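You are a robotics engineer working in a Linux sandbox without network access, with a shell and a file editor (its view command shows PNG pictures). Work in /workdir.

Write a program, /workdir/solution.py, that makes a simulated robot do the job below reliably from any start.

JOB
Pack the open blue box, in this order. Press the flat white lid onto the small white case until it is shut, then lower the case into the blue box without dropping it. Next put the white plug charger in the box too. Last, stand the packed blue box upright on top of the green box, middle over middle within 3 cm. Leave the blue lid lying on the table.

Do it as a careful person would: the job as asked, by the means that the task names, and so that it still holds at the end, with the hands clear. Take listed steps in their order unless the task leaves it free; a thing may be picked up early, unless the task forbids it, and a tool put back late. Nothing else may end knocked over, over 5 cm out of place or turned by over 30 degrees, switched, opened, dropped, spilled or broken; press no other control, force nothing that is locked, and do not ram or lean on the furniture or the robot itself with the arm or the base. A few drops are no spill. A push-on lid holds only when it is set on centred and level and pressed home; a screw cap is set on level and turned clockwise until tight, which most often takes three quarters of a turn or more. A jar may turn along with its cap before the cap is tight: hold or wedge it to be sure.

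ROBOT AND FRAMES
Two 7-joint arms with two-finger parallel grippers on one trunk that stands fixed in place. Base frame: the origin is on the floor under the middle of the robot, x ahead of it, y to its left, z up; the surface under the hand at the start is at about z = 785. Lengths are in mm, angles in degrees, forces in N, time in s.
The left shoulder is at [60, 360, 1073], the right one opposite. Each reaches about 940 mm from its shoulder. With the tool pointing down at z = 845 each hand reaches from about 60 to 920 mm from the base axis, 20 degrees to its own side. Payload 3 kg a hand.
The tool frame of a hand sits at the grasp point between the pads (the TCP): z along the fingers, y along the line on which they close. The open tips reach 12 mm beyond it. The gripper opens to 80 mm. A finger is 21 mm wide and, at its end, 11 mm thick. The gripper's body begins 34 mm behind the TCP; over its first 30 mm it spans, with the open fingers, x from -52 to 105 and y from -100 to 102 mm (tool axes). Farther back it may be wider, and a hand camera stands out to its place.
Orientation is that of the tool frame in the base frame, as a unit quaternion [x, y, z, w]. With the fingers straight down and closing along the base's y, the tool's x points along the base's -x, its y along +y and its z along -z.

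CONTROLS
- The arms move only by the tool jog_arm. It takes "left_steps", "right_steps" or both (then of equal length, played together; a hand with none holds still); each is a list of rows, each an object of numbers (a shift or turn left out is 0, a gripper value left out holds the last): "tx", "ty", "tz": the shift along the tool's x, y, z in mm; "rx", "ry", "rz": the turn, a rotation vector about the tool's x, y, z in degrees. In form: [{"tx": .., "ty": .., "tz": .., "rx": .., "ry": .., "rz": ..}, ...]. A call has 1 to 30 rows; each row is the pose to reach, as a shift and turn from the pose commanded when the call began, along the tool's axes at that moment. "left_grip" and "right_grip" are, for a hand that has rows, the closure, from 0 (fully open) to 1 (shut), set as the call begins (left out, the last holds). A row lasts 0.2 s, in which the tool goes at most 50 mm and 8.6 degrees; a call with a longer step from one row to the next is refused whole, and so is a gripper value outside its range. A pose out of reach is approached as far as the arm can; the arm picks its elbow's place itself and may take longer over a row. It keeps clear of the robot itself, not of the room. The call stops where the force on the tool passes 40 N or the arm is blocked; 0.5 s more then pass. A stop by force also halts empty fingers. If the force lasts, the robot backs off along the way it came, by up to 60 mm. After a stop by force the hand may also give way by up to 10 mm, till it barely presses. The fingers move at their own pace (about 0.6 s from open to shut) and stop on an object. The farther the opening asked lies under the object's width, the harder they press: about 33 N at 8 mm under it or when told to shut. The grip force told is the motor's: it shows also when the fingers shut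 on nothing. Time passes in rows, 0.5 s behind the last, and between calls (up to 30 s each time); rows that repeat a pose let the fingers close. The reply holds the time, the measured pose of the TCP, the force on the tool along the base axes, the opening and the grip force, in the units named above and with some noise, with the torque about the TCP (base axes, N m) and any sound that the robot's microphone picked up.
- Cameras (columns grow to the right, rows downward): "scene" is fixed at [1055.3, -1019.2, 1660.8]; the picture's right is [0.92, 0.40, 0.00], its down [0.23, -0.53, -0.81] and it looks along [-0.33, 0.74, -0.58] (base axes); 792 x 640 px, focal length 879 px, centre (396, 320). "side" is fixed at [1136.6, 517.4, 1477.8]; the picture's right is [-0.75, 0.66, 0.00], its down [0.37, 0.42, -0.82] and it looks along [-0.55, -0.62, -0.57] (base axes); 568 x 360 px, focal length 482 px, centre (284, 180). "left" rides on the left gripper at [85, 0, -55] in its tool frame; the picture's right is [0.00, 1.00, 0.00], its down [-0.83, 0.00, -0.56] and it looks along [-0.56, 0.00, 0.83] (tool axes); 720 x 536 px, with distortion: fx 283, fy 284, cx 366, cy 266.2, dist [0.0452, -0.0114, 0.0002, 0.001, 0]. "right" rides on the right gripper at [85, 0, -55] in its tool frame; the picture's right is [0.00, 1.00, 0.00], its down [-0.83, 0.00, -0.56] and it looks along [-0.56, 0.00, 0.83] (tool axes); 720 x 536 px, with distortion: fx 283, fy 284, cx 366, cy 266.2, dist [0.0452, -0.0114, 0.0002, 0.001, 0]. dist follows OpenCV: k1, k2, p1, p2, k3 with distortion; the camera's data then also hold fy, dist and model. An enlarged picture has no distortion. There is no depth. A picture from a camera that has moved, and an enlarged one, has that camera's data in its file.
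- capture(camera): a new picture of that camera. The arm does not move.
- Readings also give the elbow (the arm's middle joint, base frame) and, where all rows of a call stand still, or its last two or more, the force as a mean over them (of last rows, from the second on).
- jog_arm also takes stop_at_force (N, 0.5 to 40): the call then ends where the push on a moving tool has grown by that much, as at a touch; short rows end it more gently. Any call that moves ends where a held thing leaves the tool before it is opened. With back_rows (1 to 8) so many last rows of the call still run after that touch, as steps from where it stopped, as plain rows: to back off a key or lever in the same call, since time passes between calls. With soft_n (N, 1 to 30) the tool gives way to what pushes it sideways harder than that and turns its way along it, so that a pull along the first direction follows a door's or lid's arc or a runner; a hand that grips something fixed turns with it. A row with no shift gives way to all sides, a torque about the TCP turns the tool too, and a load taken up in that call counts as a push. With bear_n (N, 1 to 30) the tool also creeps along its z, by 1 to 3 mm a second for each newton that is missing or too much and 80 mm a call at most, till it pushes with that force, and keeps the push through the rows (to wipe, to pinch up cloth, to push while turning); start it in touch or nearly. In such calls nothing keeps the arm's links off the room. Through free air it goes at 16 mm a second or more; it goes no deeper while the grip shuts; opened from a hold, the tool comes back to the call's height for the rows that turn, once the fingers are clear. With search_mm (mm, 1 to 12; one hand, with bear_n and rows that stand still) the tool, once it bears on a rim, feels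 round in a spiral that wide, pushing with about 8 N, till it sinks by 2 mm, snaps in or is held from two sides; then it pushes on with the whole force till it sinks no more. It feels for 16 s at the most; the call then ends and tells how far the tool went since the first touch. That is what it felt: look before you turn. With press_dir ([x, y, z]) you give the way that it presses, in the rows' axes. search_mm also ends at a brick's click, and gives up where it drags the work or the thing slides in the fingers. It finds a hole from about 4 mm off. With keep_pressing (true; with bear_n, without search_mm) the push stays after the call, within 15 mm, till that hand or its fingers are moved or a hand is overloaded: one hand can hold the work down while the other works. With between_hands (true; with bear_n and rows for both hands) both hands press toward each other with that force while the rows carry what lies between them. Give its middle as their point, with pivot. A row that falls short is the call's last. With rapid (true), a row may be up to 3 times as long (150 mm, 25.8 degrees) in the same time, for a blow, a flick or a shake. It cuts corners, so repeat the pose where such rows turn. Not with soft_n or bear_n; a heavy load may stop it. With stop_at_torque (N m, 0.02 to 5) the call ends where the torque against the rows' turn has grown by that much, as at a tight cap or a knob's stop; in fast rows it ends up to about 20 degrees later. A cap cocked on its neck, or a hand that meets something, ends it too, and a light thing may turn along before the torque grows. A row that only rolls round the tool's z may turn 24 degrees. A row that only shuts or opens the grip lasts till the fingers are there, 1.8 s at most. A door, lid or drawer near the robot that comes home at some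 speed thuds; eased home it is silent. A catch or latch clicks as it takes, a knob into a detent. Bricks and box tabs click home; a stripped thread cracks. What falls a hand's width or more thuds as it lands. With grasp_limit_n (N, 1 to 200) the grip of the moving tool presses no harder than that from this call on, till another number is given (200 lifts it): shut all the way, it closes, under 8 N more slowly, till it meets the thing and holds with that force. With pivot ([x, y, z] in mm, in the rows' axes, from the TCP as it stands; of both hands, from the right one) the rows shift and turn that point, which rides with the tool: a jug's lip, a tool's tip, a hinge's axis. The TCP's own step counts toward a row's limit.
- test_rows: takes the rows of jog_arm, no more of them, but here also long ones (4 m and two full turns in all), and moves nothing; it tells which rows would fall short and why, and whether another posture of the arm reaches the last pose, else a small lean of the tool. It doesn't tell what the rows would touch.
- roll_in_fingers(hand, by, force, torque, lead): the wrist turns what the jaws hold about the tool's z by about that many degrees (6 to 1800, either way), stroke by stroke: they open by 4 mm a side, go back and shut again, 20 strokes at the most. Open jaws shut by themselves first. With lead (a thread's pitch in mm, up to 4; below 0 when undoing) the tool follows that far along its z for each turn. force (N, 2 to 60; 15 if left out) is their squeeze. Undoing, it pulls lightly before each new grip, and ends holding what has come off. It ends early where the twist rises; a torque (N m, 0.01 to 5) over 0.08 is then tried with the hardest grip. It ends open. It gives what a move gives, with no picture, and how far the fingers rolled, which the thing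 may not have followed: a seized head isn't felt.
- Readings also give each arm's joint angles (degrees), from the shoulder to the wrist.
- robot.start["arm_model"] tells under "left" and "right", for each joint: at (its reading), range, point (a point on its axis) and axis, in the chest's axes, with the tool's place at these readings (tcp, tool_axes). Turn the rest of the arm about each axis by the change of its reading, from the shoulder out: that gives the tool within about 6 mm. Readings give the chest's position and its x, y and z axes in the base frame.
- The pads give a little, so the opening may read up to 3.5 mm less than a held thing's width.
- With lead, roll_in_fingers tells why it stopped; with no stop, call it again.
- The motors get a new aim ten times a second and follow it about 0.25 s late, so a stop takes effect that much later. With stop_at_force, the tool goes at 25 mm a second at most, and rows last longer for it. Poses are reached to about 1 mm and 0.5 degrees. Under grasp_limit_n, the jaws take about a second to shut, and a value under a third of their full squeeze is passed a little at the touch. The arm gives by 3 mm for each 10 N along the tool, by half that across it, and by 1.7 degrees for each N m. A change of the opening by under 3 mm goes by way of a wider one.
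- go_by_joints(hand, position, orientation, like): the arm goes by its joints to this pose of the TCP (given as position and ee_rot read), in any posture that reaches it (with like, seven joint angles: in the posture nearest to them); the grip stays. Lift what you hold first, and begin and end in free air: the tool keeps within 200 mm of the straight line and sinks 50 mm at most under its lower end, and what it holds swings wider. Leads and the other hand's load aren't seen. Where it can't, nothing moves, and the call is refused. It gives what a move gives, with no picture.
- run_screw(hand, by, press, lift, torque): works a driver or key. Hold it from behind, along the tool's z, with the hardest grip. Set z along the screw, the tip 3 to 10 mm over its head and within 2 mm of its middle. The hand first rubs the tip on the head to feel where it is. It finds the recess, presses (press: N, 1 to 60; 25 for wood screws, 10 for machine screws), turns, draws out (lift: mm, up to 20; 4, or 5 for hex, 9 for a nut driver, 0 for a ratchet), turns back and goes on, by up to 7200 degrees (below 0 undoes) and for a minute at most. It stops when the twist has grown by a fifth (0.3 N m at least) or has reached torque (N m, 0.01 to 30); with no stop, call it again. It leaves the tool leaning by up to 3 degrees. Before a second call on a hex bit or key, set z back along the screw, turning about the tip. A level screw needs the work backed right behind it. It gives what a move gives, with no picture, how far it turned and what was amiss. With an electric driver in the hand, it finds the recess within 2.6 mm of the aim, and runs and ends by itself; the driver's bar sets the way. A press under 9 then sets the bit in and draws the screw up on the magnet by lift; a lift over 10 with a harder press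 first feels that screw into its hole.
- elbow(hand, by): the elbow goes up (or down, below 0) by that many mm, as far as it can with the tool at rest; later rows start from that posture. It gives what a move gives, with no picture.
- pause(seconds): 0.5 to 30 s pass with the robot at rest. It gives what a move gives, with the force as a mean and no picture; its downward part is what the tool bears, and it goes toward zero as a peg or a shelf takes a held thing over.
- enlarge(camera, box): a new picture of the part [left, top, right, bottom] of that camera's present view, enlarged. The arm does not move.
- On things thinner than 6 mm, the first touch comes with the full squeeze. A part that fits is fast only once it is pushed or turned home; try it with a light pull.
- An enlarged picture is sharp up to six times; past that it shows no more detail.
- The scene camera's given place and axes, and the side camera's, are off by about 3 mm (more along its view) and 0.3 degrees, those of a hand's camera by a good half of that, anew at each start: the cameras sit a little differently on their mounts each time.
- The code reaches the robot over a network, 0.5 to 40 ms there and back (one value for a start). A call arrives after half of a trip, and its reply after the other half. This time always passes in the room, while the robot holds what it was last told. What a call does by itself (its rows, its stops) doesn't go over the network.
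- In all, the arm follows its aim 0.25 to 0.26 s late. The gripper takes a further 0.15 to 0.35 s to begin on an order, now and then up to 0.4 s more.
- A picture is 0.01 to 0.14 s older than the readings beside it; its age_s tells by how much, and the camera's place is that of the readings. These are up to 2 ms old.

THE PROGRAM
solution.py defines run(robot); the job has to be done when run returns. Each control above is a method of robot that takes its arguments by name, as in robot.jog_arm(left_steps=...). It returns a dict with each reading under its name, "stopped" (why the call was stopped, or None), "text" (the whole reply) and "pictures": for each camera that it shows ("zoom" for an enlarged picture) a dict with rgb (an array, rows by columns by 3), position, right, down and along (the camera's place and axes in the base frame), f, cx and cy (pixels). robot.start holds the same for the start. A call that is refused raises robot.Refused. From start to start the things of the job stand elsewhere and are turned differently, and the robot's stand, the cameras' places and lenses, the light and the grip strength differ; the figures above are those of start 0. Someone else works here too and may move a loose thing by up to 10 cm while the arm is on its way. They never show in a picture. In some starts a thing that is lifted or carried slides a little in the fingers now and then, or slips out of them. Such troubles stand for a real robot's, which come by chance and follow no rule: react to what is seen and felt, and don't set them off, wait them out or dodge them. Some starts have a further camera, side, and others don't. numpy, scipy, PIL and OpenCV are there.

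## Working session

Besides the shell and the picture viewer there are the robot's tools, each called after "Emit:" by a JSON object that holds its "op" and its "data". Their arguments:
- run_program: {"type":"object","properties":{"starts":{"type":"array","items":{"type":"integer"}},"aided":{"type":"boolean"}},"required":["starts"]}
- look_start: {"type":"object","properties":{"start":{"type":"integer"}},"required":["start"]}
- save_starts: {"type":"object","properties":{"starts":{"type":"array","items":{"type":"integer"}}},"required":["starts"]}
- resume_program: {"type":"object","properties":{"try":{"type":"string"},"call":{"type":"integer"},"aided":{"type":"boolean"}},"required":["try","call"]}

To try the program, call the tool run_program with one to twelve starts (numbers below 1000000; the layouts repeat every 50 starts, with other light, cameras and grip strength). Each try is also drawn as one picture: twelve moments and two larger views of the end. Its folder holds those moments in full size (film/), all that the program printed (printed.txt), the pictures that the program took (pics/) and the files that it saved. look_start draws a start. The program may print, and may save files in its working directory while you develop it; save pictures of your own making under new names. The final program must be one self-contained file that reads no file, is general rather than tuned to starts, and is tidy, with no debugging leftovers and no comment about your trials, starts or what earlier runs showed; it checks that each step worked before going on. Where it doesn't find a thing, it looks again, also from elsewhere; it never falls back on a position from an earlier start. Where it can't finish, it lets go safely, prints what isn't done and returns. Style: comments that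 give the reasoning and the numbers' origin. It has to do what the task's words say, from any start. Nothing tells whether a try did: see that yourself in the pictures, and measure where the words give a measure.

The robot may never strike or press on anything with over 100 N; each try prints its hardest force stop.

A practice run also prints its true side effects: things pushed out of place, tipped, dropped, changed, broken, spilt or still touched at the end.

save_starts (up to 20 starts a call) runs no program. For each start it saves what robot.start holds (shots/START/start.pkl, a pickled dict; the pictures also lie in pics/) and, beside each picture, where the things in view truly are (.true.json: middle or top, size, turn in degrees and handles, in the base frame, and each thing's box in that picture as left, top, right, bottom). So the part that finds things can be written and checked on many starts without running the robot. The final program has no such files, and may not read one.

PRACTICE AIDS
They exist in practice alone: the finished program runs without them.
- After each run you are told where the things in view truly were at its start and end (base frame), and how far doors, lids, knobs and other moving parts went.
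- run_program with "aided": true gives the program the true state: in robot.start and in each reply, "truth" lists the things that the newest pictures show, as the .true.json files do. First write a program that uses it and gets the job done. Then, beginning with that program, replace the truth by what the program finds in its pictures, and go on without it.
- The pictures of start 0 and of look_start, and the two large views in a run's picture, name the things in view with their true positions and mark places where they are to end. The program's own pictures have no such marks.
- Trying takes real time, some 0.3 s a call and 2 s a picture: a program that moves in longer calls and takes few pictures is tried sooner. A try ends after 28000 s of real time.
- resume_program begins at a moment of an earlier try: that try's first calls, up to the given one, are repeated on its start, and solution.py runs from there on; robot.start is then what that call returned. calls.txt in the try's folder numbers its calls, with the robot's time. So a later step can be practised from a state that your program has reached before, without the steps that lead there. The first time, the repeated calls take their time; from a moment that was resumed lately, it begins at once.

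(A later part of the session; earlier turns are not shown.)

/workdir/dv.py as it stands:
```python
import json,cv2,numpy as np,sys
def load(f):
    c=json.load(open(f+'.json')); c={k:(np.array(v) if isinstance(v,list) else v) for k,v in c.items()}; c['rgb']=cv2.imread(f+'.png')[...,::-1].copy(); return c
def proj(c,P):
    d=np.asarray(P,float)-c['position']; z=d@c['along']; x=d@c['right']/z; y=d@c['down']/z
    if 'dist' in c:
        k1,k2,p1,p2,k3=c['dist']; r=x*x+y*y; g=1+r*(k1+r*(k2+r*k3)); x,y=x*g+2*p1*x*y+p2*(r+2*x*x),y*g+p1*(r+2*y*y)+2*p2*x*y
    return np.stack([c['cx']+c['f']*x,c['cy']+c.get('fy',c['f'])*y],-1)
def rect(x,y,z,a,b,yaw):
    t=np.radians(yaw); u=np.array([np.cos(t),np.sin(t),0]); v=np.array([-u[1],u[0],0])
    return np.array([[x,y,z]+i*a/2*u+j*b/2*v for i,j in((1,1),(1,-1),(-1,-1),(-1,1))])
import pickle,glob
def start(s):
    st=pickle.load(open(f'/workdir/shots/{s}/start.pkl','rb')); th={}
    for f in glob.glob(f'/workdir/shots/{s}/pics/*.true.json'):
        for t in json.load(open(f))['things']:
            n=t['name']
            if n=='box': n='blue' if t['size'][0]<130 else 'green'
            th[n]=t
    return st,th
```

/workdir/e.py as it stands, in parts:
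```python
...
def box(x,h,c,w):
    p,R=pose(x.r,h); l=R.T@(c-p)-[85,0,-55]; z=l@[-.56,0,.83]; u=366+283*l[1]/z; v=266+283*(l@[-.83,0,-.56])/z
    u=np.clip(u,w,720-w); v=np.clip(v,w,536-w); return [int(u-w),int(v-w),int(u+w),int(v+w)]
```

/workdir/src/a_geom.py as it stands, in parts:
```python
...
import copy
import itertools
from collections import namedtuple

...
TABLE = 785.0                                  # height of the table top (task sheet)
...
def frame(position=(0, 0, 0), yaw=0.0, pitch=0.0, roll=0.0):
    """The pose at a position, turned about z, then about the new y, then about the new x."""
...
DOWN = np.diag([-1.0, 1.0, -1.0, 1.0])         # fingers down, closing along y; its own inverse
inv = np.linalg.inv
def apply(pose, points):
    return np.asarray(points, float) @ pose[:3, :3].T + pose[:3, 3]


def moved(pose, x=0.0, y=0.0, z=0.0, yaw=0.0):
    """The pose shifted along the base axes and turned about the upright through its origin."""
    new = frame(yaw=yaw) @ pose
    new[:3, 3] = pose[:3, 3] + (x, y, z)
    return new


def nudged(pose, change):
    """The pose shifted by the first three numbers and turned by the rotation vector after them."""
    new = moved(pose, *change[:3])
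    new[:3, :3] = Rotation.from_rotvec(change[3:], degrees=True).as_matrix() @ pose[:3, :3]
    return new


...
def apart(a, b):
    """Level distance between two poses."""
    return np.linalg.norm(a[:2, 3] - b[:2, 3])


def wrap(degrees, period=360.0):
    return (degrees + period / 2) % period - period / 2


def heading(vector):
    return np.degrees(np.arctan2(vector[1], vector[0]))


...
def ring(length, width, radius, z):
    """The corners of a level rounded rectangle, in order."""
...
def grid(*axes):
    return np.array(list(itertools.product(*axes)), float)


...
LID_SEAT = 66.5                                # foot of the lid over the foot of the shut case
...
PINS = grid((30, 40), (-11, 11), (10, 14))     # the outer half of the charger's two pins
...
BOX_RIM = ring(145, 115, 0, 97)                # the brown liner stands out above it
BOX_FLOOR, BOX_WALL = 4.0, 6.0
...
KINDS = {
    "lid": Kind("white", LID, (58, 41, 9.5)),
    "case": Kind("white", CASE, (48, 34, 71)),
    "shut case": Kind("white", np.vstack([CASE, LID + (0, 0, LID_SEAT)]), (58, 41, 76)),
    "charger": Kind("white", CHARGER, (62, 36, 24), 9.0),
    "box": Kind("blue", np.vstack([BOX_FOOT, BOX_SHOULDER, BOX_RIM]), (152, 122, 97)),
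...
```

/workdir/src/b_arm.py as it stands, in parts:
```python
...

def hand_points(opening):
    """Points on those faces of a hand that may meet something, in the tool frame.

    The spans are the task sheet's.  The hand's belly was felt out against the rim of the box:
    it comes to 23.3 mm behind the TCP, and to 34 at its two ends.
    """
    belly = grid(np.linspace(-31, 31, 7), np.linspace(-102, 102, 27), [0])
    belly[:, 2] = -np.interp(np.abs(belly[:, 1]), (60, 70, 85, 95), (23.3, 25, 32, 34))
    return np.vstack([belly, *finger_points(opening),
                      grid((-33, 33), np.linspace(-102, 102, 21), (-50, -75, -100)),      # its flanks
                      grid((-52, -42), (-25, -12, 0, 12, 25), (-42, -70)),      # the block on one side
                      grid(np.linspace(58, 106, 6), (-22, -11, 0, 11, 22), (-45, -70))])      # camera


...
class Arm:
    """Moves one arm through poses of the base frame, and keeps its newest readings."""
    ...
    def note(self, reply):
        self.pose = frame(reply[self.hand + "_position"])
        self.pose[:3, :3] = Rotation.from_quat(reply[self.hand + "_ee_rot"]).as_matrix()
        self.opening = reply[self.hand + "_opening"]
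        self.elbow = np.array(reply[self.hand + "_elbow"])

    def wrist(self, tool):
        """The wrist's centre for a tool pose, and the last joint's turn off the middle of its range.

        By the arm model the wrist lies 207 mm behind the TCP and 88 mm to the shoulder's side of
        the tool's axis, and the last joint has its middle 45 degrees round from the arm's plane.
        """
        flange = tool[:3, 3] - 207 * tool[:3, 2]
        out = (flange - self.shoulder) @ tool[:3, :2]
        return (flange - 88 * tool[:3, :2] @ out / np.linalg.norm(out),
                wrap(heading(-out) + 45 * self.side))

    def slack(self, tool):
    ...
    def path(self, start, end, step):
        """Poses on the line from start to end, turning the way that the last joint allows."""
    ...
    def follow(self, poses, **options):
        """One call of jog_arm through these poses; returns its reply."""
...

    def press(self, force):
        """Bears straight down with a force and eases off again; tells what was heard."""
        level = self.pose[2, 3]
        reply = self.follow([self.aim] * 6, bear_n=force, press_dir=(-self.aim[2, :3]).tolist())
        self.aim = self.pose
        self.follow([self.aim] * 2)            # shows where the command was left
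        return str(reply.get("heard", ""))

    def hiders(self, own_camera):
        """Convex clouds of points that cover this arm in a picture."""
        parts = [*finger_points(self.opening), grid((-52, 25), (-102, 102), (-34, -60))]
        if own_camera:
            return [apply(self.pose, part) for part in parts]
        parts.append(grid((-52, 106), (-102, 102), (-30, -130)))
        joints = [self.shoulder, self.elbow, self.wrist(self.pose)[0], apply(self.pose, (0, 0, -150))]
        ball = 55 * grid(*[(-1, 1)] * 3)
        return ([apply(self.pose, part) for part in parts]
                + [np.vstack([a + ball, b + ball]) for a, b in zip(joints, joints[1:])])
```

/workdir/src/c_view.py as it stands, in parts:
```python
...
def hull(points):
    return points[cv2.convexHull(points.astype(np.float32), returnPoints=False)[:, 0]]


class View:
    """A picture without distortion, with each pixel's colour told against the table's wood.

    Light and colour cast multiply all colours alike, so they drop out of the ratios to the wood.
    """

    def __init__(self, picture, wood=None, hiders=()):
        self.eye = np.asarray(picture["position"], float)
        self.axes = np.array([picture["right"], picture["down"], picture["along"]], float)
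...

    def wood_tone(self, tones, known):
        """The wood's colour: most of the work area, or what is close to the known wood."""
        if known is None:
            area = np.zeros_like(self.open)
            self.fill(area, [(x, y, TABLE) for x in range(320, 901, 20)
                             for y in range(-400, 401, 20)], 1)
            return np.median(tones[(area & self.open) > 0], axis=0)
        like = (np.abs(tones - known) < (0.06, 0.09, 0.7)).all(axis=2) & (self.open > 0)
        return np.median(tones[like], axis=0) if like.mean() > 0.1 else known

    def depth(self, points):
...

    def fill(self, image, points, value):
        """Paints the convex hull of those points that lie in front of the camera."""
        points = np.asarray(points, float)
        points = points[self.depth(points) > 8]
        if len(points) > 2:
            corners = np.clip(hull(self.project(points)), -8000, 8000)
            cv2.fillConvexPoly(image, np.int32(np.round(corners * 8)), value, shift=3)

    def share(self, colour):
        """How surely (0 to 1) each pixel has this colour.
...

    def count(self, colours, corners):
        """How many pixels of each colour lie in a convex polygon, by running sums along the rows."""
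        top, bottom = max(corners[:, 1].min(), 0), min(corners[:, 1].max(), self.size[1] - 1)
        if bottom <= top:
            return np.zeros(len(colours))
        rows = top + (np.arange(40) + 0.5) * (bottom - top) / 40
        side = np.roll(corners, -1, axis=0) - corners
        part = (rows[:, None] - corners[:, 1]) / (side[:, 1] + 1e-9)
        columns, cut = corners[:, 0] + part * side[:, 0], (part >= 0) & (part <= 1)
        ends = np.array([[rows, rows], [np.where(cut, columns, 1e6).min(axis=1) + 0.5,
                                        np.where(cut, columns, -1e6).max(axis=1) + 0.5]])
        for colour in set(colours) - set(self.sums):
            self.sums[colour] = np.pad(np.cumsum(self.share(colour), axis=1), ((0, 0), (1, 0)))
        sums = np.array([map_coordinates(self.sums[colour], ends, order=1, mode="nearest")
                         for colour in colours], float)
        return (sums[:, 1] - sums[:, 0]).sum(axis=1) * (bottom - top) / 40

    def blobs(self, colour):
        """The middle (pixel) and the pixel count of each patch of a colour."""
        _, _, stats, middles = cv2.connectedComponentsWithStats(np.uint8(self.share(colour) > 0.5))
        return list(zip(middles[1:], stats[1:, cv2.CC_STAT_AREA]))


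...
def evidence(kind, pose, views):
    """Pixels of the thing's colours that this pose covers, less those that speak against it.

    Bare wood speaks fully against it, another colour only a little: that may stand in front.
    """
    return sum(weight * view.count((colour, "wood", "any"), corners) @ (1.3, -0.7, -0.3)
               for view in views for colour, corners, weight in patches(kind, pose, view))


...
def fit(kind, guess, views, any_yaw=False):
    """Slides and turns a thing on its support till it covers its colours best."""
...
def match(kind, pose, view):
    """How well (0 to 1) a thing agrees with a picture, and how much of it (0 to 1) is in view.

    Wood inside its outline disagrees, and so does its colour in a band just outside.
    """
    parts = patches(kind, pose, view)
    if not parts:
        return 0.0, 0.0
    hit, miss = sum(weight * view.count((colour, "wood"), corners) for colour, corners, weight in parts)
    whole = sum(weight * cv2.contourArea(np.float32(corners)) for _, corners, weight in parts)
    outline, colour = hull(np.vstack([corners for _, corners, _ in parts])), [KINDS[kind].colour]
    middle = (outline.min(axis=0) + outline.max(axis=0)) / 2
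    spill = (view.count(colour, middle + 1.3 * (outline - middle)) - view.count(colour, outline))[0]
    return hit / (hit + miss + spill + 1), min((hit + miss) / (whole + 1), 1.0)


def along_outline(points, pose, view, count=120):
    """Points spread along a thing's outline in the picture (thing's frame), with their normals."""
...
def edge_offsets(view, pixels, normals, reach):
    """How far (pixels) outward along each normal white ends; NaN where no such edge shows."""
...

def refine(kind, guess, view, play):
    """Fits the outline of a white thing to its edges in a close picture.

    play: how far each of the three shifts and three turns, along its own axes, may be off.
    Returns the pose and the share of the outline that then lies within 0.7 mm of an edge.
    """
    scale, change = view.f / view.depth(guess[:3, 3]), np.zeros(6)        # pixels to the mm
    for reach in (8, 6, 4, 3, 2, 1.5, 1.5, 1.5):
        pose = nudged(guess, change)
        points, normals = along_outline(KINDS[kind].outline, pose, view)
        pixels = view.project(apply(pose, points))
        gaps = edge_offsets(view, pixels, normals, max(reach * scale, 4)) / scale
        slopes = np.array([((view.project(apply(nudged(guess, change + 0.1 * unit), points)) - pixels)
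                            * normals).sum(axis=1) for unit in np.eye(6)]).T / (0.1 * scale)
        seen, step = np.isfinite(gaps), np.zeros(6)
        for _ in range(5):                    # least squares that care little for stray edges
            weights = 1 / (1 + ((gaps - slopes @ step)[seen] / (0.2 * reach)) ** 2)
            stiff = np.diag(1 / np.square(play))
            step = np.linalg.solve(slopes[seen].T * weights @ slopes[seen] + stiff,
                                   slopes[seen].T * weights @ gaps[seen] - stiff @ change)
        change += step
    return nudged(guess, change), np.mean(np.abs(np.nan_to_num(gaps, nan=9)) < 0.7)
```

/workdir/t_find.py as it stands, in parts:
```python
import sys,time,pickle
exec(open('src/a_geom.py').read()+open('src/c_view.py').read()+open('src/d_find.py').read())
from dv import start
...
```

```bash
cd /workdir; python3 - <<'EOF'
s=open('src/b_arm.py').read()
i=s.index('    def press(self'); j=s.index('    def hiders(')
s=s[:i]+'''    def press(self, force):
        """Pushes straight down till that force; the arm itself gives 3 mm for each 10 N."""
        depth = 4 + 0.4 * force
        self.follow(self.path(self.aim, moved(self.aim, z=-depth), 1.0), stop_at_force=force)

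'''+s[j:]
s=s.replace('''        self.elbow = np.array(reply[self.hand + "_elbow"])
''','''        self.elbow = np.array(reply[self.hand + "_elbow"])
        self.heard = str(reply.get("heard", ""))
''')
open('src/b_arm.py','w').write(s)

s=open('src/c_view.py').read()
i=s.index('class View:'); j=s.index('    def wood_tone')
s=s[:i]+'''class Camera:
    """Where a picture was taken from, as a pinhole."""

    def __init__(self, picture):
        self.eye = np.asarray(picture["position"], float)
        self.axes = np.array([picture["right"], picture["down"], picture["along"]], float)
        self.f, self.centre = picture["f"], np.array([picture["cx"], picture["cy"]], float)
        self.size = np.array(picture["rgb"].shape[1::-1])

    def carried(self, motion):
        new = copy.copy(self)
        new.eye, new.axes = apply(motion, self.eye), self.axes @ motion[:3, :3].T
        return new

    def depth(self, points):
        return (np.asarray(points, float) - self.eye) @ self.axes[2]

    def project(self, points):
        local = (np.asarray(points, float) - self.eye) @ self.axes.T
        return self.centre + self.f * local[..., :2] / np.maximum(local[..., 2:], 1.0)

    def on_level(self, pixel, z):
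        """Where the ray through a pixel meets the level z; None if it points upward."""
        ray = np.append((np.asarray(pixel) - self.centre) / self.f, 1) @ self.axes
        return self.eye + ray * (z - self.eye[2]) / ray[2] if ray[2] < -0.05 else None

    def box_round(self, points):
        """The part of the picture to enlarge so that these points show, if they are in it."""
        pixels = np.clip(self.project(points), 0, self.size)
        low, high = pixels.min(axis=0), pixels.max(axis=0)
        half = np.clip((high - low) / 2, self.size / 12, self.size // 2)    # sharp up to six times
        middle = np.clip((low + high) / 2, half, self.size - half)
        return [int(v) for v in (*(middle - half), *(middle + half))]


class View(Camera):
    """A picture without distortion, with each pixel's colour told against the table's wood.

    Light and colour cast multiply all colours alike, so they drop out of the ratios to the wood.
    """

    def __init__(self, picture, wood=None, hiders=()):
        super().__init__(picture)
        rgb = np.ascontiguousarray(picture["rgb"])
        self.open = np.ones(rgb.shape[:2], np.uint8)      # 0 where the robot is in the way
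        if picture.get("dist") is not None:
            ideal = np.array([[self.f, 0, self.centre[0]], [0, self.f, self.centre[1]], [0, 0, 1]])
            lens = ideal.copy()
            lens[1, 1] = picture.get("fy", self.f)
            rgb, self.open = (cv2.undistort(a, lens, np.asarray(picture["dist"], float), None, ideal)
                              for a in (rgb, self.open))
        for points in hiders:
            self.fill(self.open, points, 0)
        red, green, blue = cv2.split(np.log(cv2.GaussianBlur(np.float32(rgb), (0, 0), 0.7) + 6))
        tones = np.dstack([red - green, blue - (red + green) / 2, green])
        self.wood = self.wood_tone(tones[::3, ::3], wood)
        self.redder, self.bluer, self.lighter = cv2.split(np.float32(tones - self.wood))
        self.maps, self.sums = {}, {}

'''+'''    def wood_tone(self, tones, known):
        """The wood's colour: most of the work area, or what is close to the known wood."""
        if known is None:
            area = np.zeros_like(self.open)
            self.fill(area, grid(range(320, 901, 20), range(-400, 401, 20), [TABLE]), 1)
            return np.median(tones[(area & self.open)[::3, ::3] > 0], axis=0)
        like = (np.abs(tones - known) < (0.06, 0.09, 0.7)).all(axis=2) & (self.open[::3, ::3] > 0)
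        return np.median(tones[like], axis=0) if like.mean() > 0.1 else known

'''+s[s.index('    def fill(self'):]
i=s.index('    def count(self'); j=s.index('    def blobs(')
s=s[:i]+'''    def count(self, corners, **weights):
        """The weighted count of pixels of some colours in a convex polygon, by sums along rows."""
        key = tuple(weights.items())
        if key not in self.sums:
            image = sum(weight * self.share(colour) for colour, weight in key)
            self.sums[key] = np.pad(np.cumsum(image, axis=1), ((0, 0), (1, 0)))
        top, bottom = max(corners[:, 1].min(), 0), min(corners[:, 1].max(), self.size[1] - 1)
        if bottom <= top:
            return 0.0
        rows = top + np.arange(0.5, 30) * (bottom - top) / 30
        side = corners[np.arange(len(corners)) - 1] - corners
        part = (rows[:, None] - corners[:, 1]) / (side[:, 1] + 1e-9)
        columns, cut = corners[:, 0] + 0.5 + part * side[:, 0], (part >= 0) & (part <= 1)
        ends = [np.where(cut, columns, 1e6).min(axis=1), np.where(cut, columns, -1e6).max(axis=1)]
        left, right = map_coordinates(self.sums[key], [[rows, rows], ends], order=1, mode="nearest")
        return float((right - left).sum()) * (bottom - top) / 30

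'''+s[j:]
s=s.replace('''weight * view.count((colour, "wood", "any"), corners) @ (1.3, -0.7, -0.3)''','''weight * view.count(corners, **{colour: 1.3}, wood=-0.7, any=-0.3)''')
i=s.index('    hit, miss = sum('); j=s.index('    return hit / (hit')
s=s[:i]+'''    hit = sum(weight * view.count(corners, **{colour: 1}) for colour, corners, weight in parts)
    miss = sum(weight * view.count(corners, wood=1) for _, corners, weight in parts)
    whole = sum(weight * area(corners) for _, corners, weight in parts)
    outline, own = hull(np.vstack([corners for _, corners, _ in parts])), {KINDS[kind].colour: 1}
    middle = (outline.min(axis=0) + outline.max(axis=0)) / 2
    spill = view.count(middle + 1.3 * (outline - middle), **own) - view.count(outline, **own)
'''+s[j:]
s=s.replace('''class Camera:''','''def area(corners):
    return cv2.contourArea(np.float32(corners))


class Camera:''')
i=s.index('def nudged(')
s=s[:i]+'''def refine(kind, guess, view, play):
    """Fits the outline of a white thing to its edges in a close picture.

    Each row of play is a shift and turn by which the guess may well be off.  Returns the pose,
    and the share of the outline in view that then lies within 0.7 mm of an edge.
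    """
    scale, change = view.f / view.depth(guess[:3, 3]), np.zeros(len(play))        # pixels to the mm
    for reach in (8, 8, 6, 4, 3, 2, 1.5, 1.5):
        pose = nudged(guess, change @ play)
        points, normals = along_outline(KINDS[kind].outline, pose, view)
        pixels = view.project(apply(pose, points))
        gaps = edge_offsets(view, pixels, normals, max(reach * scale, 4)) / scale
        slopes = np.array([((view.project(apply(nudged(pose, way / 100), points)) - pixels)
                            * normals).sum(axis=1) for way in play]).T * 100 / scale
        slopes, found, step = slopes[np.isfinite(gaps)], gaps[np.isfinite(gaps)], 0 * change
        for _ in range(5):                    # least squares that care little for stray edges
            weighted = slopes.T / (1 + ((found - slopes @ step) / (0.2 * reach)) ** 2)
            step = np.linalg.solve(weighted @ slopes + np.eye(len(play)), weighted @ found - change)
        change += step
    in_view = map_coordinates(view.open, pixels.T[::-1], order=0).sum()
    return nudged(guess, change @ play), np.sum(np.abs(found) < 0.7) / max(in_view, len(gaps) / 2)
'''
open('src/c_view.py','w').write(s)
EOF
cat > src/d_find.py <<'EOF'


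# ---------------------------------------------------------------------------- finding things

def on_the_table(point):
    return point is not None and 200 < point[0] < 1000 and abs(point[1]) < 700


def agreement(kind, pose, views):
    """Above 0 where the pictures speak for a thing at this pose; about 0.5 for each clear view."""
    return sum((good - 0.4) * shown for good, shown in (match(kind, pose, view) for view in views))


def candidates(kind, views):
    """Poses on the table at which this kind of thing may stand, the likeliest first."""
    outline, found = KINDS[kind].outline, []
    for view in views:
        for pixel, pixels in view.blobs(KINDS[kind].colour):
            point = view.on_level(pixel, TABLE + outline[:, 2].mean())
            if pixels < 40 or not on_the_table(point):
                continue
            pose = frame((point[0], point[1], TABLE))
            # A patch may be half hidden, or run into a neighbour's.
            if (0.2 < pixels / area(hull(view.project(apply(pose, outline)))) < 4
                    and all(apart(pose, other) > 12 for other in found)):
                pose = fit(kind, pose, [view], any_yaw=True)
                if match(kind, pose, view)[0] > 0.55 and all(apart(pose, other) > 12 for other in found):
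                    seeing = [v for v in views if match(kind, pose, v)[0] > 0.35]
                    found.append(fit(kind, pose, seeing, any_yaw=len(seeing) > 1))
    scores = [agreement(kind, pose, views) for pose in found]
    return [found[i] for i in np.argsort(scores)[::-1] if scores[i] > 0.1]


def pins_forward(pose, view):
    """Turns the charger's pose so that x points to the end where the pins cover the wood."""
    def covered(end):
        corners = hull(view.project(apply(end, PINS)))
        return view.count(corners, any=1, wood=-1) / (view.count(corners, any=1) + 1)

    return max(pose, moved(pose, yaw=180), key=covered)
EOF
cat > src/e_plan.py <<'EOF'


# ---------------------------------------------------------------------------- choosing moves

Grasp = namedtuple("Grasp", "cost tool width")            # tool: its pose in the thing's frame
Move = namedtuple("Move", "cost name arm grasp place")    # place: the tool's pose at the release
SPARE = 22.0                                   # the fingers come down this much wider than a thing
RELEASE = 10.0                                 # and let go by opening this much


def thing_points(name):
    """Points on the foot of the room that a thing takes, close enough to meet the box's wall."""
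    length, width, _ = KINDS[name].size
    return grid(np.linspace(-length / 2, length / 2, int(length / 7) + 2) + KINDS[name].ahead,
                np.linspace(-width / 2, width / 2, int(width / 7) + 2), [0])


def clearance(points, things):
    """The least distance from the points to any thing; the box counts as four thin walls.

    All things stand on something, so what is clear here is clear all the way up.
    """
    least = np.inf
    for name, pose in things.items():
        kind = KINDS[name]
        local = (points - pose[:3, 3]) @ pose[:3, :3]
        level = np.maximum(np.abs(local[:, 0] - kind.ahead) - kind.size[0] / 2,
                           np.abs(local[:, 1]) - kind.size[1] / 2)
        if name == "box":
            level = np.abs(level + BOX_WALL / 2) - BOX_WALL / 2
        least = min(least, np.maximum(level, local[:, 2] - kind.size[2]).min())
    return least


def without(things, *names):
    return {name: pose for name, pose in things.items() if name not in names}


def burden(arm, tool, opening, things):
    """The cost of coming down to a pose, which grows as reach or room get tight; inf if there is none."""
    slack = min(arm.slack(tool), arm.slack(moved(tool, z=max(960 - tool[2, 3], 60))))
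    if slack < 0:
        return np.inf
    wrist = arm.wrist(tool)[0] + ring(140, 140, 70, -58)      # its underside matters when leaning
    points = np.vstack([apply(tool, hand_points(opening)), wrist])
    room = clearance(points, things)
    if room < 3 or points[:, 2].min() < TABLE + 1:
        return np.inf
    crossing = max(0, -arm.side * tool[1, 3] - 100)           # into the other arm's half
    return max(0, 20 - slack) + 2 * max(0, 12 - room) + crossing / 10


def grasps(name):
    """The ways to take a thing, in its own frame.  A leaning hand reaches further, but costs more."""
    length, width, height = KINDS[name].size
    found = []
    if name == "box":                          # over a wall, as deep as the hand's belly allows
        for yaw, side, pitch, along in itertools.product(range(0, 360, 90), (1, -1), LEANS, (0, -25, 25)):
            wall = ((length if yaw % 180 else width) - BOX_WALL) / 2
            depth = 19 * np.cos(np.radians(pitch)) - 31 * abs(np.sin(np.radians(pitch)))
            tool = frame(yaw=yaw) @ frame((along, side * wall, height - depth), pitch=pitch)
            if depth > 2:
                found.append(Grasp(2 * abs(pitch) + abs(along) + wall / 2, tool @ DOWN, BOX_WALL))
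        return found
    for yaw, pitch in itertools.product(range(0, 360, 180 if name == "charger" else 90), LEANS):
        tips = 12 * np.cos(np.radians(pitch)) + 10.5 * abs(np.sin(np.radians(pitch)))
        # The lid: tips just off the table.  The shut case: as deep as still goes into the box.
        z = {"lid": tips + 1.6, "shut case": height - 2}.get(name, height - 6 + abs(pitch) / 8)
        found.append(Grasp(abs(pitch), frame((0, 0, z), yaw, pitch) @ DOWN, length if yaw % 180 else width))
    return found


LEANS = (0, 10, -10, 20, -20, 30, -30, 40, -40)


def places(name, things, grasp):
    """Where the job wants a thing: each as a cost and the tool's pose for this grasp."""
    if name == "lid":
        return [(0, things["case"] @ frame((0, 0, LID_SEAT), yaw) @ grasp.tool) for yaw in (0, 180)]
    if name == "shut case":                    # lengthwise in one half of the box
        return [(0, things["box"] @ frame((x, 0, BOX_FLOOR), yaw) @ grasp.tool)
                for x in (35, -35) for yaw in (0, 180)]
    if name == "charger":                      # the hand upright, its belly 4 mm over the rim
        return [(abs(y) / 4, things["box"] @ frame((x, y, BOX_RIM[0, 2] - 19), yaw) @ DOWN)
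                for x in (-42, -32, -22, 22, 32, 42) for y in (0, -8, 8) for yaw in (0, 180)]
    top = KINDS["green box"].size[2]           # squared with the green box if the wrist allows
    return [(yaw % 90 and 25, things["green box"] @ frame((0, 0, top), yaw) @ grasp.tool)
            for yaw in range(0, 360, 30)]


def best_place(name, arm, grasp, start, options, things):
    """The cheapest of the options for a thing that comes from the tool pose start: (cost, pose)."""
    best = (np.inf, None)
    for cost, tool in options:
        cost += abs(arm.wrist(tool)[1] - arm.wrist(start)[1]) / 15
        if cost < best[0]:
            cost += burden(arm, tool, grasp.width + RELEASE, things)
        if cost < best[0]:
            room = clearance(apply(tool @ inv(grasp.tool), thing_points(name)),
                             without(things, "case" if name == "lid" else "green box" if name == "box" else ""))
            cost += 2 * max(0, 12 - room) if room > 3 else np.inf
        if cost < best[0]:
            best = (cost, tool)
    return best


def picks(name, things, arms):
    """The grasps that an arm can take where the thing is now, cheapest first: (cost, arm, grasp)."""
    found = [(grasp.cost + abs(arm.wrist(things[name] @ grasp.tool)[1] - arm.wrist(arm.pose)[1]) / 30
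              + burden(arm, things[name] @ grasp.tool, min(grasp.width + SPARE, 80), things), arm, grasp)
             for arm in arms for grasp in grasps(name)]
    return sorted((pick for pick in found if pick[0] < np.inf), key=lambda pick: pick[0])


def best_move(name, things, ways, options):
    """The cheapest pair of one of the ways to pick a thing and one of options(grasp) to put it."""
    best = None
    for cost, arm, grasp in ways:
        if best and cost >= best.cost:
            break
        more, place = best_place(name, arm, grasp, things[name] @ grasp.tool, options(grasp),
                                 without(things, name))
        if place is not None and (not best or cost + more < best.cost):
            best = Move(cost + more, name, arm, grasp, place)
    return best


def job_move(name, things, arms):
    return best_move(name, things, picks(name, things, arms), lambda grasp: places(name, things, grasp))
EOF
cat > t_plan.py <<'EOF'
import sys,time,pickle,os
exec(''.join(open('src/'+f).read() for f in ('a_geom.py','b_arm.py','c_view.py','d_find.py','e_plan.py')))
from dv import start
cv2.setNumThreads(1)
np.set_printoptions(precision=0,suppress=True,linewidth=170)
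def tpose(t,kind):
    x,y,_=t['centre']; yaw=t.get('yaw',0)
    if kind=='charger': x-=9*np.cos(np.radians(yaw)); y-=9*np.sin(np.radians(yaw))
    if kind in('box','box lid'): yaw+=90
    if kind=='button box': x-=14*np.cos(np.radians(yaw)); y-=14*np.sin(np.radians(yaw))
    return frame((x,y,TABLE),yaw)
NAMES={'lid':'small case lid','case':'small case','charger':'plug charger','box':'blue','green box':'green','box lid':'box lid','button':'stop button','button box':'stop button box'}
def layout(s):
    f=f'/tmp/lay{s}.pkl'
    st,th=start(s)
    if os.path.exists(f): return st,pickle.load(open(f,'rb'))
    T={k:tpose(th[n],k) for k,n in NAMES.items() if n in th}
    V=[View(p) for p in st['pictures'].values()]
    for k in ('lid','button'):
        if k not in T: T[k]=candidates(k,V)[0]
    b=fit('button box',T['button'],V,True)
    if 'button box' in T: d=inv(T['button box'])@b; print('   button box error',d[:3,3],wrap(heading(d[:,0]),180).round(),(inv(T['button box'])@T['button'])[:3,3])
    else: T['button box']=b
    pickle.dump(T,open(f,'wb')); return st,T
class R: pass
def say(m):
    if not m: return 'NONE'
    g=m.grasp.tool; return '%s c%.0f lean%.0f w%.0f'%(m.arm.hand[0],m.cost,np.degrees(np.arccos(-g[2,2])),m.grasp.width)
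if __name__=='__main__':
  for s in range(int(sys.argv[1]),int(sys.argv[2])):
    st,T=layout(s); r=R(); r.start=st; arms=[Arm(r,h) for h in('left','right')]; t0=time.time(); line=''
    for name in ('lid','shut case','charger','box'):
        m=job_move(name,T,arms); line+=' | %-22s'%(say(m)+('' if m else ' picks%d'%len(picks(name,T,arms))))
        if name=='lid': T.pop('lid'); T['shut case']=T.pop('case')
        elif name=='shut case': T[name]=m.place@inv(m.grasp.tool) if m else T['box']@frame((35,0,4))
        elif name=='charger': T.pop(name)
    print(s,'%.1fs'%(time.time()-t0),line,flush=True)
EOF
export OMP_NUM_THREADS=1 OPENBLAS_NUM_THREADS=1; (python3 t_plan.py 0 20 > /tmp/o1 & python3 t_plan.py 20 40  > /tmp/o2; wait); cat /tmp/o1 /tmp/o2
```

```text
0 0.2s  | NONE picks0            | NONE picks1            | NONE picks0            | r c47 lean0 w6        
1 0.2s  | NONE picks8            | NONE picks4            | NONE picks0            | r c45 lean0 w6        
2 0.5s  | l c39 lean20 w58       | r c32 lean0 w41        | r c38 lean0 w36        | r c46 lean0 w6        
3 0.3s  | NONE picks0            | NONE picks22           | NONE picks0            | r c52 lean0 w6        
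   button box error [9. 1. 0.] 4.0 [-22.  -0.   0.]
4 0.4s  | l c19 lean10 w58       | NONE picks15           | NONE picks0            | r c50 lean0 w6        
   button box error [ 2. -1.  0.] 0.0 [-22.   1.   0.]
5 0.4s  | l c28 lean20 w58       | l c40 lean0 w41        | r c46 lean10 w36       | r c49 lean0 w6        
   button box error [ 3. -3.  0.] -2.0 [-22.   1.   0.]
6 0.9s  | NONE picks12           | r c35 lean0 w41        | r c68 lean20 w36       | r c47 lean0 w6        
   button box error [-1. -2.  0.] -1.0 [-22.  -0.   0.]
7 0.8s  | l c25 lean0 w58        | l c46 lean0 w41        | r c35 lean0 w36        | l c53 lean0 w6        
8 0.6s  | NONE picks1            | NONE picks5            | l c35 lean0 w36        | l c55 lean0 w6        
   button box error [1. 0. 0.] -2.0 [-22.   1.   0.]
9 0.3s  | l c39 lean20 w58       | r c37 lean0 w41        | NONE picks0            | r c46 lean0 w6        
10 0.5s  | l c15 lean0 w58        | NONE picks38           | r c54 lean10 w36       | r c47 lean0 w6        
   button box error [-7. -1.  0.] 2.0 [-22.  -0.   0.]
11 0.8s  | NONE picks0            | l c51 lean0 w41        | l c41 lean0 w36        | r c49 lean0 w6        
   button box error [-0. -1.  0.] -1.0 [-22.  -0.   0.]
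12 0.4s  | l c16 lean0 w58        | r c34 lean0 w41        | NONE picks0            | r c48 lean0 w6        
13 0.7s  | l c20 lean10 w58       | NONE picks18           | r c32 lean0 w36        | l c52 lean0 w6        
14 0.6s  | NONE picks0            | NONE picks0            | r c34 lean0 w36        | r c49 lean0 w6        
15 0.5s  | NONE picks1            | NONE picks7            | r c32 lean0 w36        | r c47 lean0 w6        
   button box error [-0. -1.  0.] 0.0 [-22.  -0.   0.]
16 0.4s  | NONE picks3            | r c31 lean0 w41        | r c79 lean20 w36       | r c46 lean0 w6        
17 0.3s  | l c28 lean20 w58       | r c36 lean0 w41        | r c79 lean20 w36       | r c48 lean0 w6        
   button box error [1. 2. 0.] 0.0 [-22.   1.   0.]
18 0.6s  | NONE picks0            | l c35 lean0 w41        | r c47 lean10 w36       | l c49 lean0 w6        
   button box error [3. 3. 0.] 3.0 [-22.   1.   0.]
19 0.9s  | l c17 lean0 w41        | l c47 lean0 w41        | l c38 lean0 w36        | r c56 lean0 w6        
20 0.4s  | NONE picks13           | r c42 lean0 w41        | r c48 lean20 w36       | r c47 lean0 w6        
21 0.5s  | l c26 lean0 w58        | r c32 lean0 w41        | r c52 lean20 w36       | r c46 lean0 w6        
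22 0.5s  | NONE picks1            | l c44 lean0 w41        | r c35 lean0 w36        | r c48 lean0 w6        
   button box error [-0. -2.  0.] 0.0 [-22.  -0.   0.]
23 0.5s  | l c23 lean0 w41        | l c32 lean0 w41        | l c47 lean0 w36        | l c50 lean0 w6        
   button box error [ 2. -1.  0.] -1.0 [-22.  -0.   0.]
24 0.4s  | l c28 lean10 w58       | r c52 lean0 w41        | r c39 lean0 w36        | r c51 lean0 w6        
   button box error [-1.  2.  0.] -1.0 [-22.   1.   0.]
25 0.9s  | r c14 lean0 w41        | r c40 lean0 w41        | l c45 lean0 w36        | r c52 lean0 w6        
26 0.6s  | l c18 lean10 w58       | l c46 lean0 w41        | r c41 lean0 w36        | r c46 lean0 w6        
   button box error [ 4. -0.  0.] 1.0 [-22.  -0.   0.]
27 0.7s  | l c41 lean20 w58       | r c34 lean0 w41        | r c35 lean0 w36        | r c51 lean0 w6        
28 0.5s  | l c77 lean40 w58       | r c40 lean0 w41        | r c35 lean0 w36        | r c47 lean0 w6        
29 0.6s  | NONE picks0            | NONE picks2            | r c34 lean0 w36        | r c51 lean0 w6        
   button box error [ 4. -0.  0.] -2.0 [-22.  -0.   0.]
30 0.5s  | r c44 lean30 w58       | r c36 lean0 w41        | r c33 lean0 w36        | r c48 lean0 w6        
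   button box error [0. 2. 0.] -2.0 [-22.   1.   0.]
31 0.8s  | NONE picks13           | NONE picks10           | r c39 lean0 w36        | r c48 lean0 w6        
   button box error [-1. -1.  0.] -1.0 [-22.   1.   0.]
32 0.6s  | l c39 lean20 w58       | r c39 lean0 w41        | r c48 lean0 w36        | r c46 lean0 w6        
33 0.5s  | l c39 lean0 w41        | l c64 lean0 w41        | r c36 lean0 w36        | l c61 lean0 w6        
   button box error [-1. -0.  0.] 1.0 [-22.   1.   0.]
34 0.4s  | NONE picks0            | NONE picks4            | r c51 lean20 w36       | r c57 lean0 w6        
   button box error [2. 0. 0.] -2.0 [-22.  -0.   0.]
35 0.3s  | l c21 lean10 w58       | r c32 lean0 w41        | NONE picks2            | r c47 lean0 w6        
   button box error [ 4. -0.  0.] -2.0 [-22.  -0.   0.]
36 0.4s  | NONE picks14           | NONE picks4            | r c62 lean20 w36       | r c45 lean0 w6        
   button box error [-1. -0.  0.] 0.0 [-22.  -0.   0.]
37 0.5s  | l c60 lean20 w41       | NONE picks4            | r c36 lean0 w36        | r c48 lean0 w6        
38 0.4s  | l c32 lean10 w58       | r c34 lean0 w41        | NONE picks0            | r c50 lean0 w6        
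   button box error [-9.  0.  0.] 0.0 [-22.  -0.   0.]
39 0.5s  | NONE picks2            | NONE picks10           | r c49 lean20 w36       | r c50 lean0 w6        
```

```bash
cd /workdir; python3 - <<'EOF'
s=open('src/a_geom.py').read()
s=s.replace("import itertools\n","import functools\nimport itertools\n")
open('src/a_geom.py','w').write(s)
s=open('src/b_arm.py').read()
s=s.replace("def hand_points(opening):","@functools.cache\ndef hand_points(opening):")
s=s.replace('''        flange = tool[:3, 3] - 207 * tool[:3, 2]
        out = (flange - self.shoulder) @ tool[:3, :2]
        return (flange - 88 * tool[:3, :2] @ out / np.linalg.norm(out),
                wrap(heading(-out) + 45 * self.side))
''','''        flange = tool[:3, 3] - 207 * tool[:3, 2]
        out = (flange - self.shoulder) @ tool[:3, :2]
        return flange - tool[:3, :2] @ out * (88 / np.hypot(*out)), wrap(heading(-out) + 45 * self.side)
''')
open('src/b_arm.py','w').write(s)
EOF
cat > src/e_plan.py <<'EOF'


# ---------------------------------------------------------------------------- choosing moves

Grasp = namedtuple("Grasp", "cost tool width")            # tool: its pose in the thing's frame
Move = namedtuple("Move", "cost name arm grasp place")    # place: the tool's pose at the release
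SPARE = 22.0                                   # the fingers come down this much wider than a thing
RELEASE = 10.0                                 # and let go by opening this much
LEANS = (0, 10, -10, 20, -20, 30, -30, 40, -40)           # of the hand, about the line of closing
BASES = {"lid": "case", "shut case": "box", "charger": "box", "box": "green box"}     # what goes where
WRIST = ring(140, 140, 70, -58)                # its underside, which comes low when the hand leans
IMPOSSIBLE = 500.0                             # above the cost of any move


@functools.cache
def thing_points(name):
    """Points on the foot of the room that a thing takes, close enough to meet the box's wall."""
    length, width, _ = KINDS[name].size
    return grid(np.linspace(-length / 2, length / 2, int(length / 7) + 2) + KINDS[name].ahead,
                np.linspace(-width / 2, width / 2, int(width / 7) + 2), [0])


def distances(points, name, pose):
    """About how far each point is from a thing; the box counts as four thin walls.

    All things stand on something, so what is clear here is clear all the way up.
    """
    kind, local = KINDS[name], (points - pose[:3, 3]) @ pose[:3, :3]
    level = np.maximum(np.abs(local[:, 0] - kind.ahead) - kind.size[0] / 2,
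                       np.abs(local[:, 1]) - kind.size[1] / 2)
    if name == "box":
        level = np.abs(level + BOX_WALL / 2) - BOX_WALL / 2
    return np.maximum(level, local[:, 2] - kind.size[2])


def clearance(points, things):
    return min((distances(points, *thing).min() for thing in things.items()), default=np.inf)


def without(things, *names):
    return {name: pose for name, pose in things.items() if name not in names}


def tightness(room):
    """A cost for little room.  Close looks are good to 2 mm, so 3 mm is the least allowed."""
    return 2 * max(0, 12 - room) if room >= 3 else np.inf


def burden(arm, tool, opening, things):
    """The cost of coming down to a pose: it grows as reach and room get tight."""
    slack = arm.slack(tool)
    if slack >= 0:                             # the way there leads over the tallest things
        slack = min(slack, arm.slack(moved(tool, z=max(TABLE + 160 - tool[2, 3], 50))))
    if slack < 0:
        return np.inf
    points = np.vstack([apply(tool, hand_points(opening)), arm.wrist(tool)[0] + WRIST])
    if points[:, 2].min() < TABLE + 1:
        return np.inf
    near = {name: pose for name, pose in things.items() if apart(pose, tool) < 380}
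    crossing = max(0, -arm.side * tool[1, 3] - 100)           # into the other arm's half
    return max(0, 20 - slack) + tightness(clearance(points, near)) + crossing / 10


@functools.cache
def grasps(name):
    """The ways to take a thing, in its own frame.  A leaning hand reaches further, but costs more."""
    length, width, height = KINDS[name].size
    found = []
    for yaw, lean in itertools.product(range(0, 360, 180 if name == "charger" else 90), LEANS):
        cos, sin = np.cos(np.radians(lean)), abs(np.sin(np.radians(lean)))
        across = length if yaw % 180 else width
        if name == "box":                      # over a wall, the hand's belly 4 mm above the rim
            wall, depth = (across - BOX_WALL) / 2, 23.3 * cos - 31 * sin - 4
            found += [Grasp(2 * abs(lean) + abs(along) + (wall - 58) / 2, frame(yaw=yaw)
                            @ frame((along, side * wall, height - depth), pitch=lean) @ DOWN, BOX_WALL)
                      for side in (1, -1) for along in (0, -25, 25) if depth > 3]
        else:       # the lid with the tips just off the table; the shut case as deep as the box allows
            z = {"lid": 12 * cos + 10.5 * sin + 1.6, "shut case": height - 2}.get(name, height - 6 + 7 * sin)
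            found.append(Grasp(abs(lean), frame((0, 0, z), yaw, lean) @ DOWN, across))
    return found


def places(name, things, grasp):
    """Where the job wants a thing: each as a cost and the tool's pose for this grasp."""
    base = things[BASES[name]]
    if name == "lid":
        return [(0, base @ frame((0, 0, LID_SEAT), yaw) @ grasp.tool) for yaw in (0, 180)]
    if name == "shut case":                    # lengthwise in one half of the box
        return [(0, base @ frame((x, 0, BOX_FLOOR), yaw) @ grasp.tool) for x in (35, -35) for yaw in (0, 180)]
    if name == "charger":                      # the hand upright, as deep as its belly allows
        return [(0, base @ frame((x, 0, KINDS["box"].size[2] - 19), yaw) @ DOWN)
                for x in (-42, -32, -22, 22, 32, 42) for yaw in (0, 180)]
    return [(25 if yaw % 90 else 0, base @ frame((0, 0, KINDS["green box"].size[2]), yaw) @ grasp.tool)
            for yaw in range(0, 360, 30)]      # squared with the green box if the wrist allows


def best_place(name, arm, grasp, start, options, things):
    """The cheapest of the options for a thing that comes from the tool pose start: (cost, pose)."""
    best = (np.inf, None)
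    for cost, tool in options:
        cost += abs(arm.wrist(tool)[1] - arm.wrist(start)[1]) / 15
        if cost < best[0]:
            cost += burden(arm, tool, grasp.width + RELEASE, things)
        if cost < best[0]:
            goal = tool @ inv(grasp.tool)
            carriers = [BASES[name]] if name in ("lid", "box") and goal[2, 3] > TABLE + 30 else []
            cost += tightness(clearance(apply(goal, thing_points(name)), without(things, *carriers)))
        if cost < best[0]:
            best = (cost, tool)
    return best


def picks(name, things, arms):
    """The grasps that an arm can take where the thing is now, cheapest first: (cost, arm, grasp)."""
    found = []
    for arm, grasp in itertools.product(arms, grasps(name)):
        tool = things[name] @ grasp.tool
        cost = grasp.cost + burden(arm, tool, min(grasp.width + SPARE, 80), things)
        if cost < np.inf:
            found.append((cost + abs(arm.wrist(tool)[1] - arm.wrist(arm.pose)[1]) / 30, arm, grasp))
    return sorted(found, key=lambda pick: pick[0])


def best_move(name, things, ways, options):
    """The cheapest pair of one of the ways to pick a thing up and one of its options(grasp)."""
    best, others = None, without(things, name, *(("shut case", "charger") if name == "box" else ()))
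    for cost, arm, grasp in ways:
        if best and cost >= best.cost:
            break
        more, place = best_place(name, arm, grasp, things[name] @ grasp.tool, options(grasp), others)
        if place is not None and (not best or cost + more < best.cost):
            best = Move(cost + more, name, arm, grasp, place)
    return best


def job_move(name, things, arms):
    """The best move that takes a thing where the job wants it, if any, and how hard that is.

    A move may fail for want of a grasp, of a way to put the thing down, or only of a pair of
    the two that fit together; each want counts, so that half a remedy shows as a gain.
    """
    options, ways = functools.partial(places, name, things), picks(name, things, arms)
    move = best_move(name, things, ways, options)
    if move:
        return move, move.cost
    upright = [(0, arm, grasp) for arm in arms for grasp in grasps(name) if grasp.cost < 5]
    return None, IMPOSSIBLE * (1 + (not ways) + (not best_move(name, things, upright, options)))


def shifted(things, name, pose):
    """The things after one has gone to a new pose; what is in the box goes along with it."""
    motion = pose @ inv(things[name])
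    riders = [name] + (contents(things) if name == "box" else [])
    return {other: motion @ old if other in riders else old for other, old in things.items()}


def contents(things):
    return [name for name, pose in without(things, "box").items()
            if (np.abs(apply(inv(things["box"]), pose[:3, 3])[:2]) < BOX_RIM[0, :2]).all()]


def free_spots(name, things, arms, views):
    """Places on bare table for a thing, as (cost, x, y): near, roomy and in reach of both arms."""
    others = without(things, name, *(contents(things) if name == "box" else ()))
    radius, found = np.hypot(*KINDS[name].size[:2]) / 2, []
    for x, y in grid(range(340, 821, 40), range(-360, 361, 40)):
        disc = np.vstack([ring(2 * r, 2 * r, r, TABLE) for r in (radius / 3, radius)]) + (x, y, 0)
        room = clearance(disc, others)
        wood = np.max([map_coordinates(view.share("wood"), view.project(disc).T[::-1], order=0)
                       for view in views], axis=0) > 0.5
        own = np.linalg.norm(disc[:, :2] - things[name][:2, 3], axis=1) < radius + 15
        if room > 10 and (wood | own).mean() > 0.9:
            # An upright hand reaches 800 mm from its shoulder.
            beyond = sum(max(0, np.hypot(*(arm.shoulder[:2] - (x, y))) - 740) for arm in arms)
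            found.append((apart(frame((x, y, 0)), things[name]) / 8 + max(0, 110 - room) / 2
                          + beyond / (8 if name == "box" else 2), x, y))
    return sorted(found)


def moves_aside(name, things, ways, spots):
    """Yields moves that set a thing down at the free spots, turned each way."""
    for (cost, x, y), yaw in itertools.product(spots, range(0, 180, 30)):
        move = best_move(name, things, ways, lambda grasp: [
            (cost, frame((x, y, TABLE), yaw + half) @ grasp.tool) for half in (0, 180)])
        if move:
            yield move


def helping_move(name, things, arms, views):
    """A move of one of the job's own things after which this one can go to its place, or None."""
    best, least = None, job_move(name, things, arms)[1]
    packed = contents(things)
    for helper in ("case", "shut case", "box", "charger", "lid"):
        if helper not in things or helper in packed or least < IMPOSSIBLE:
            continue
        ways, spots = picks(helper, things, arms)[:8], free_spots(helper, things, arms, views)[:25]
        # Try first whether it would help at all to have this thing out of the way.
        if helper not in (name, BASES[name]) and job_move(name, without(things, helper), arms)[1] >= least:
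            continue
        good = 0
        for move in itertools.islice(moves_aside(helper, things, ways, spots), 60):
            cost = job_move(name, shifted(things, helper, move.place @ inv(move.grasp.tool)), arms)[1]
            if move.cost + cost < least:
                best, least = move, move.cost + cost
            good += cost < IMPOSSIBLE
            if good == 10:
                break
    return best
EOF
python3 - <<'EOF'
s=open('/workdir/t_plan.py').read()
s=s[:s.index("if __name__")]+'''if __name__=='__main__':
  seed=int(sys.argv[3]) if len(sys.argv)>3 else 0
  for s in range(int(sys.argv[1]),int(sys.argv[2])):
    st,T=layout(s); r=R(); r.start=st; arms=[Arm(r,h) for h in('left','right')]; t0=time.time(); line=''
    V=[View(p) for p in st['pictures'].values()]
    if seed:
        rng=np.random.default_rng(seed*100+s)
        for k in rng.choice(['lid','case','charger','box'],2,replace=False):
            for _ in range(50):
                a=rng.uniform(0,6.3); d=rng.uniform(40,100); p=moved(T[k],d*np.cos(a),d*np.sin(a),0,rng.uniform(-25,25))
                if p[0,3]<890 and clearance(apply(p,thing_points(k)),without(T,k))>25 and min(np.hypot(*(a.shoulder[:2]-p[:2,3])) for a in arms)<880: T[k]=p; break
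    for v in V:   # offline: the places that things have left count as bare
        w=v.share('wood')
        for k,p in layout(s)[1].items():
            if k in('lid','case','charger','box'): v.fill(w,apply(p,KINDS[k].outline*1.1),1)
    for name in ('lid','shut case','charger','box'):
        line+=' | '
        for i in range(4):
            m,c=job_move(name,T,arms)
            if m: break
            h=helping_move(name,T,arms,V)
            if not h: break
            g=h.place@inv(h.grasp.tool); line+='[%s %s d%.0f] '%(h.name.upper(),say(h),apart(g,T[h.name])); T=shifted(T,h.name,g)
        line+=say(m)+('' if m else ' !!!%d'%c)
        if name=='lid': T.pop('lid'); T['shut case']=T.pop('case')
        elif name=='shut case': T[name]=m.place@inv(m.grasp.tool) if m else T['box']@frame((35,0,4))
        elif name=='charger': T.pop(name)
    print(s,'%.0fs'%(time.time()-t0),line,flush=True)
'''
s=s.replace("'%s c%.0f lean%.0f w%.0f'","'%s%.0f/%.0f/%.0f'")
open('/workdir/t_plan.py','w').write(s)
EOF
export OMP_NUM_THREADS=1 OPENBLAS_NUM_THREADS=1; (python3 t_plan.py 0 20 > /tmp/o1 & python3 t_plan.py 20 40  > /tmp/o2; wait); cat /tmp/o1 /tmp/o2
```

```text
0 4s  | [CASE r81/40/34 d180] l42/30/58 | r33/0/41 | NONE !!!1000 | r19/0/6
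1 4s  | [CASE r81/20/34 d284] r33/20/58 | r32/0/41 | NONE !!!1000 | r17/0/6
2 0s  | l39/20/58 | r32/0/41 | r37/0/36 | r17/0/6
3 10s  | [CASE l59/0/48 d359] l43/30/58 | [BOX r64/0/6 d70] r33/0/41 | NONE !!!1000 | r22/0/6
4 4s  | l19/10/58 | [SHUT CASE l46/0/58 d158] l34/0/41 | [BOX r37/0/6 d118] r32/0/36 | r21/0/6
5 0s  | l28/20/58 | l39/0/41 | r46/10/36 | r20/0/6
6 1s  | [CASE r41/0/48 d155] l17/10/58 | r36/0/41 | r68/20/36 | r19/0/6
7 0s  | l23/0/58 | l46/0/41 | r35/0/36 | l25/0/6
8 1s  | [CASE l70/20/34 d322] l30/0/41 | r36/0/41 | l41/0/36 | l26/0/6
9 3s  | l39/20/58 | r37/0/41 | NONE !!!1000 | r17/0/6
10 2s  | l13/0/58 | [SHUT CASE l23/0/58 d140] r40/0/41 | r52/10/36 | r18/0/6
11 3s  | NONE !!!1000 | l51/0/41 | l41/0/36 | r20/0/6
12 1s  | l14/0/58 | r34/0/41 | [BOX r57/0/6 d105] r32/0/36 | r19/0/6
13 1s  | l20/10/58 | [SHUT CASE r43/0/58 d311] r32/0/41 | r31/0/36 | l24/0/6
14 3s  | NONE !!!1500 | NONE !!!1000 | r34/0/36 | r20/0/6
15 1s  | [CASE r34/10/34 d161] l30/20/58 | r35/0/41 | r32/0/36 | r19/0/6
16 1s  | [CASE r22/0/34 d124] l32/0/41 | r32/0/41 | r79/20/36 | r18/0/6
17 0s  | l28/20/58 | r36/0/41 | r79/20/36 | r20/0/6
18 1s  | [CASE l34/0/34 d200] l17/10/58 | r35/0/41 | r47/10/36 | l20/0/6
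19 0s  | l17/0/41 | l47/0/41 | l38/0/36 | r28/0/6
20 1s  | [CASE r63/10/34 d279] l28/20/58 | r33/0/41 | r48/20/36 | r18/0/6
21 0s  | l26/0/58 | r32/0/41 | r52/20/36 | r18/0/6
22 1s  | [CASE l24/0/48 d166] l26/20/58 | r35/0/41 | r34/0/36 | r19/0/6
23 0s  | l23/0/41 | l32/0/41 | l45/0/36 | l22/0/6
24 0s  | l28/10/58 | r50/0/41 | r39/0/36 | r22/0/6
25 0s  | r14/0/41 | r40/0/41 | l45/0/36 | r24/0/6
26 0s  | l18/10/58 | l46/0/41 | r41/0/36 | r18/0/6
27 0s  | l40/20/58 | r34/0/41 | r35/0/36 | r22/0/6
28 0s  | l77/40/58 | r38/0/41 | r35/0/36 | r19/0/6
29 3s  | NONE !!!1000 | [SHUT CASE r73/0/58 d319] r34/0/41 | r33/0/36 | r22/0/6
30 0s  | r44/30/58 | r36/0/41 | r33/0/36 | r20/0/6
31 1s  | [CASE r59/20/48 d262] l16/10/58 | r35/0/41 | r39/0/36 | r19/0/6
32 0s  | l39/20/58 | r39/0/41 | r45/0/36 | r18/0/6
33 0s  | l39/0/41 | l63/0/41 | r36/0/36 | l32/0/6
34 1s  | [CASE l76/20/34 d217] l28/20/58 | r36/0/41 | r51/20/36 | l28/0/6
35 2s  | l21/10/58 | r32/0/41 | [BOX r48/0/6 d191] l87/20/36 | r19/0/6
36 1s  | [CASE r64/20/48 d301] l19/10/58 | r37/0/41 | r62/20/36 | r17/0/6
37 1s  | l60/20/41 | [SHUT CASE l79/20/41 d235] r33/0/41 | r34/0/36 | r19/0/6
38 2s  | l32/10/58 | r34/0/41 | [BOX r51/0/6 d235] r31/0/36 | r18/0/6
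39 1s  | [CASE l61/10/34 d169] l18/10/58 | r37/0/41 | r50/20/36 | r22/0/6
```

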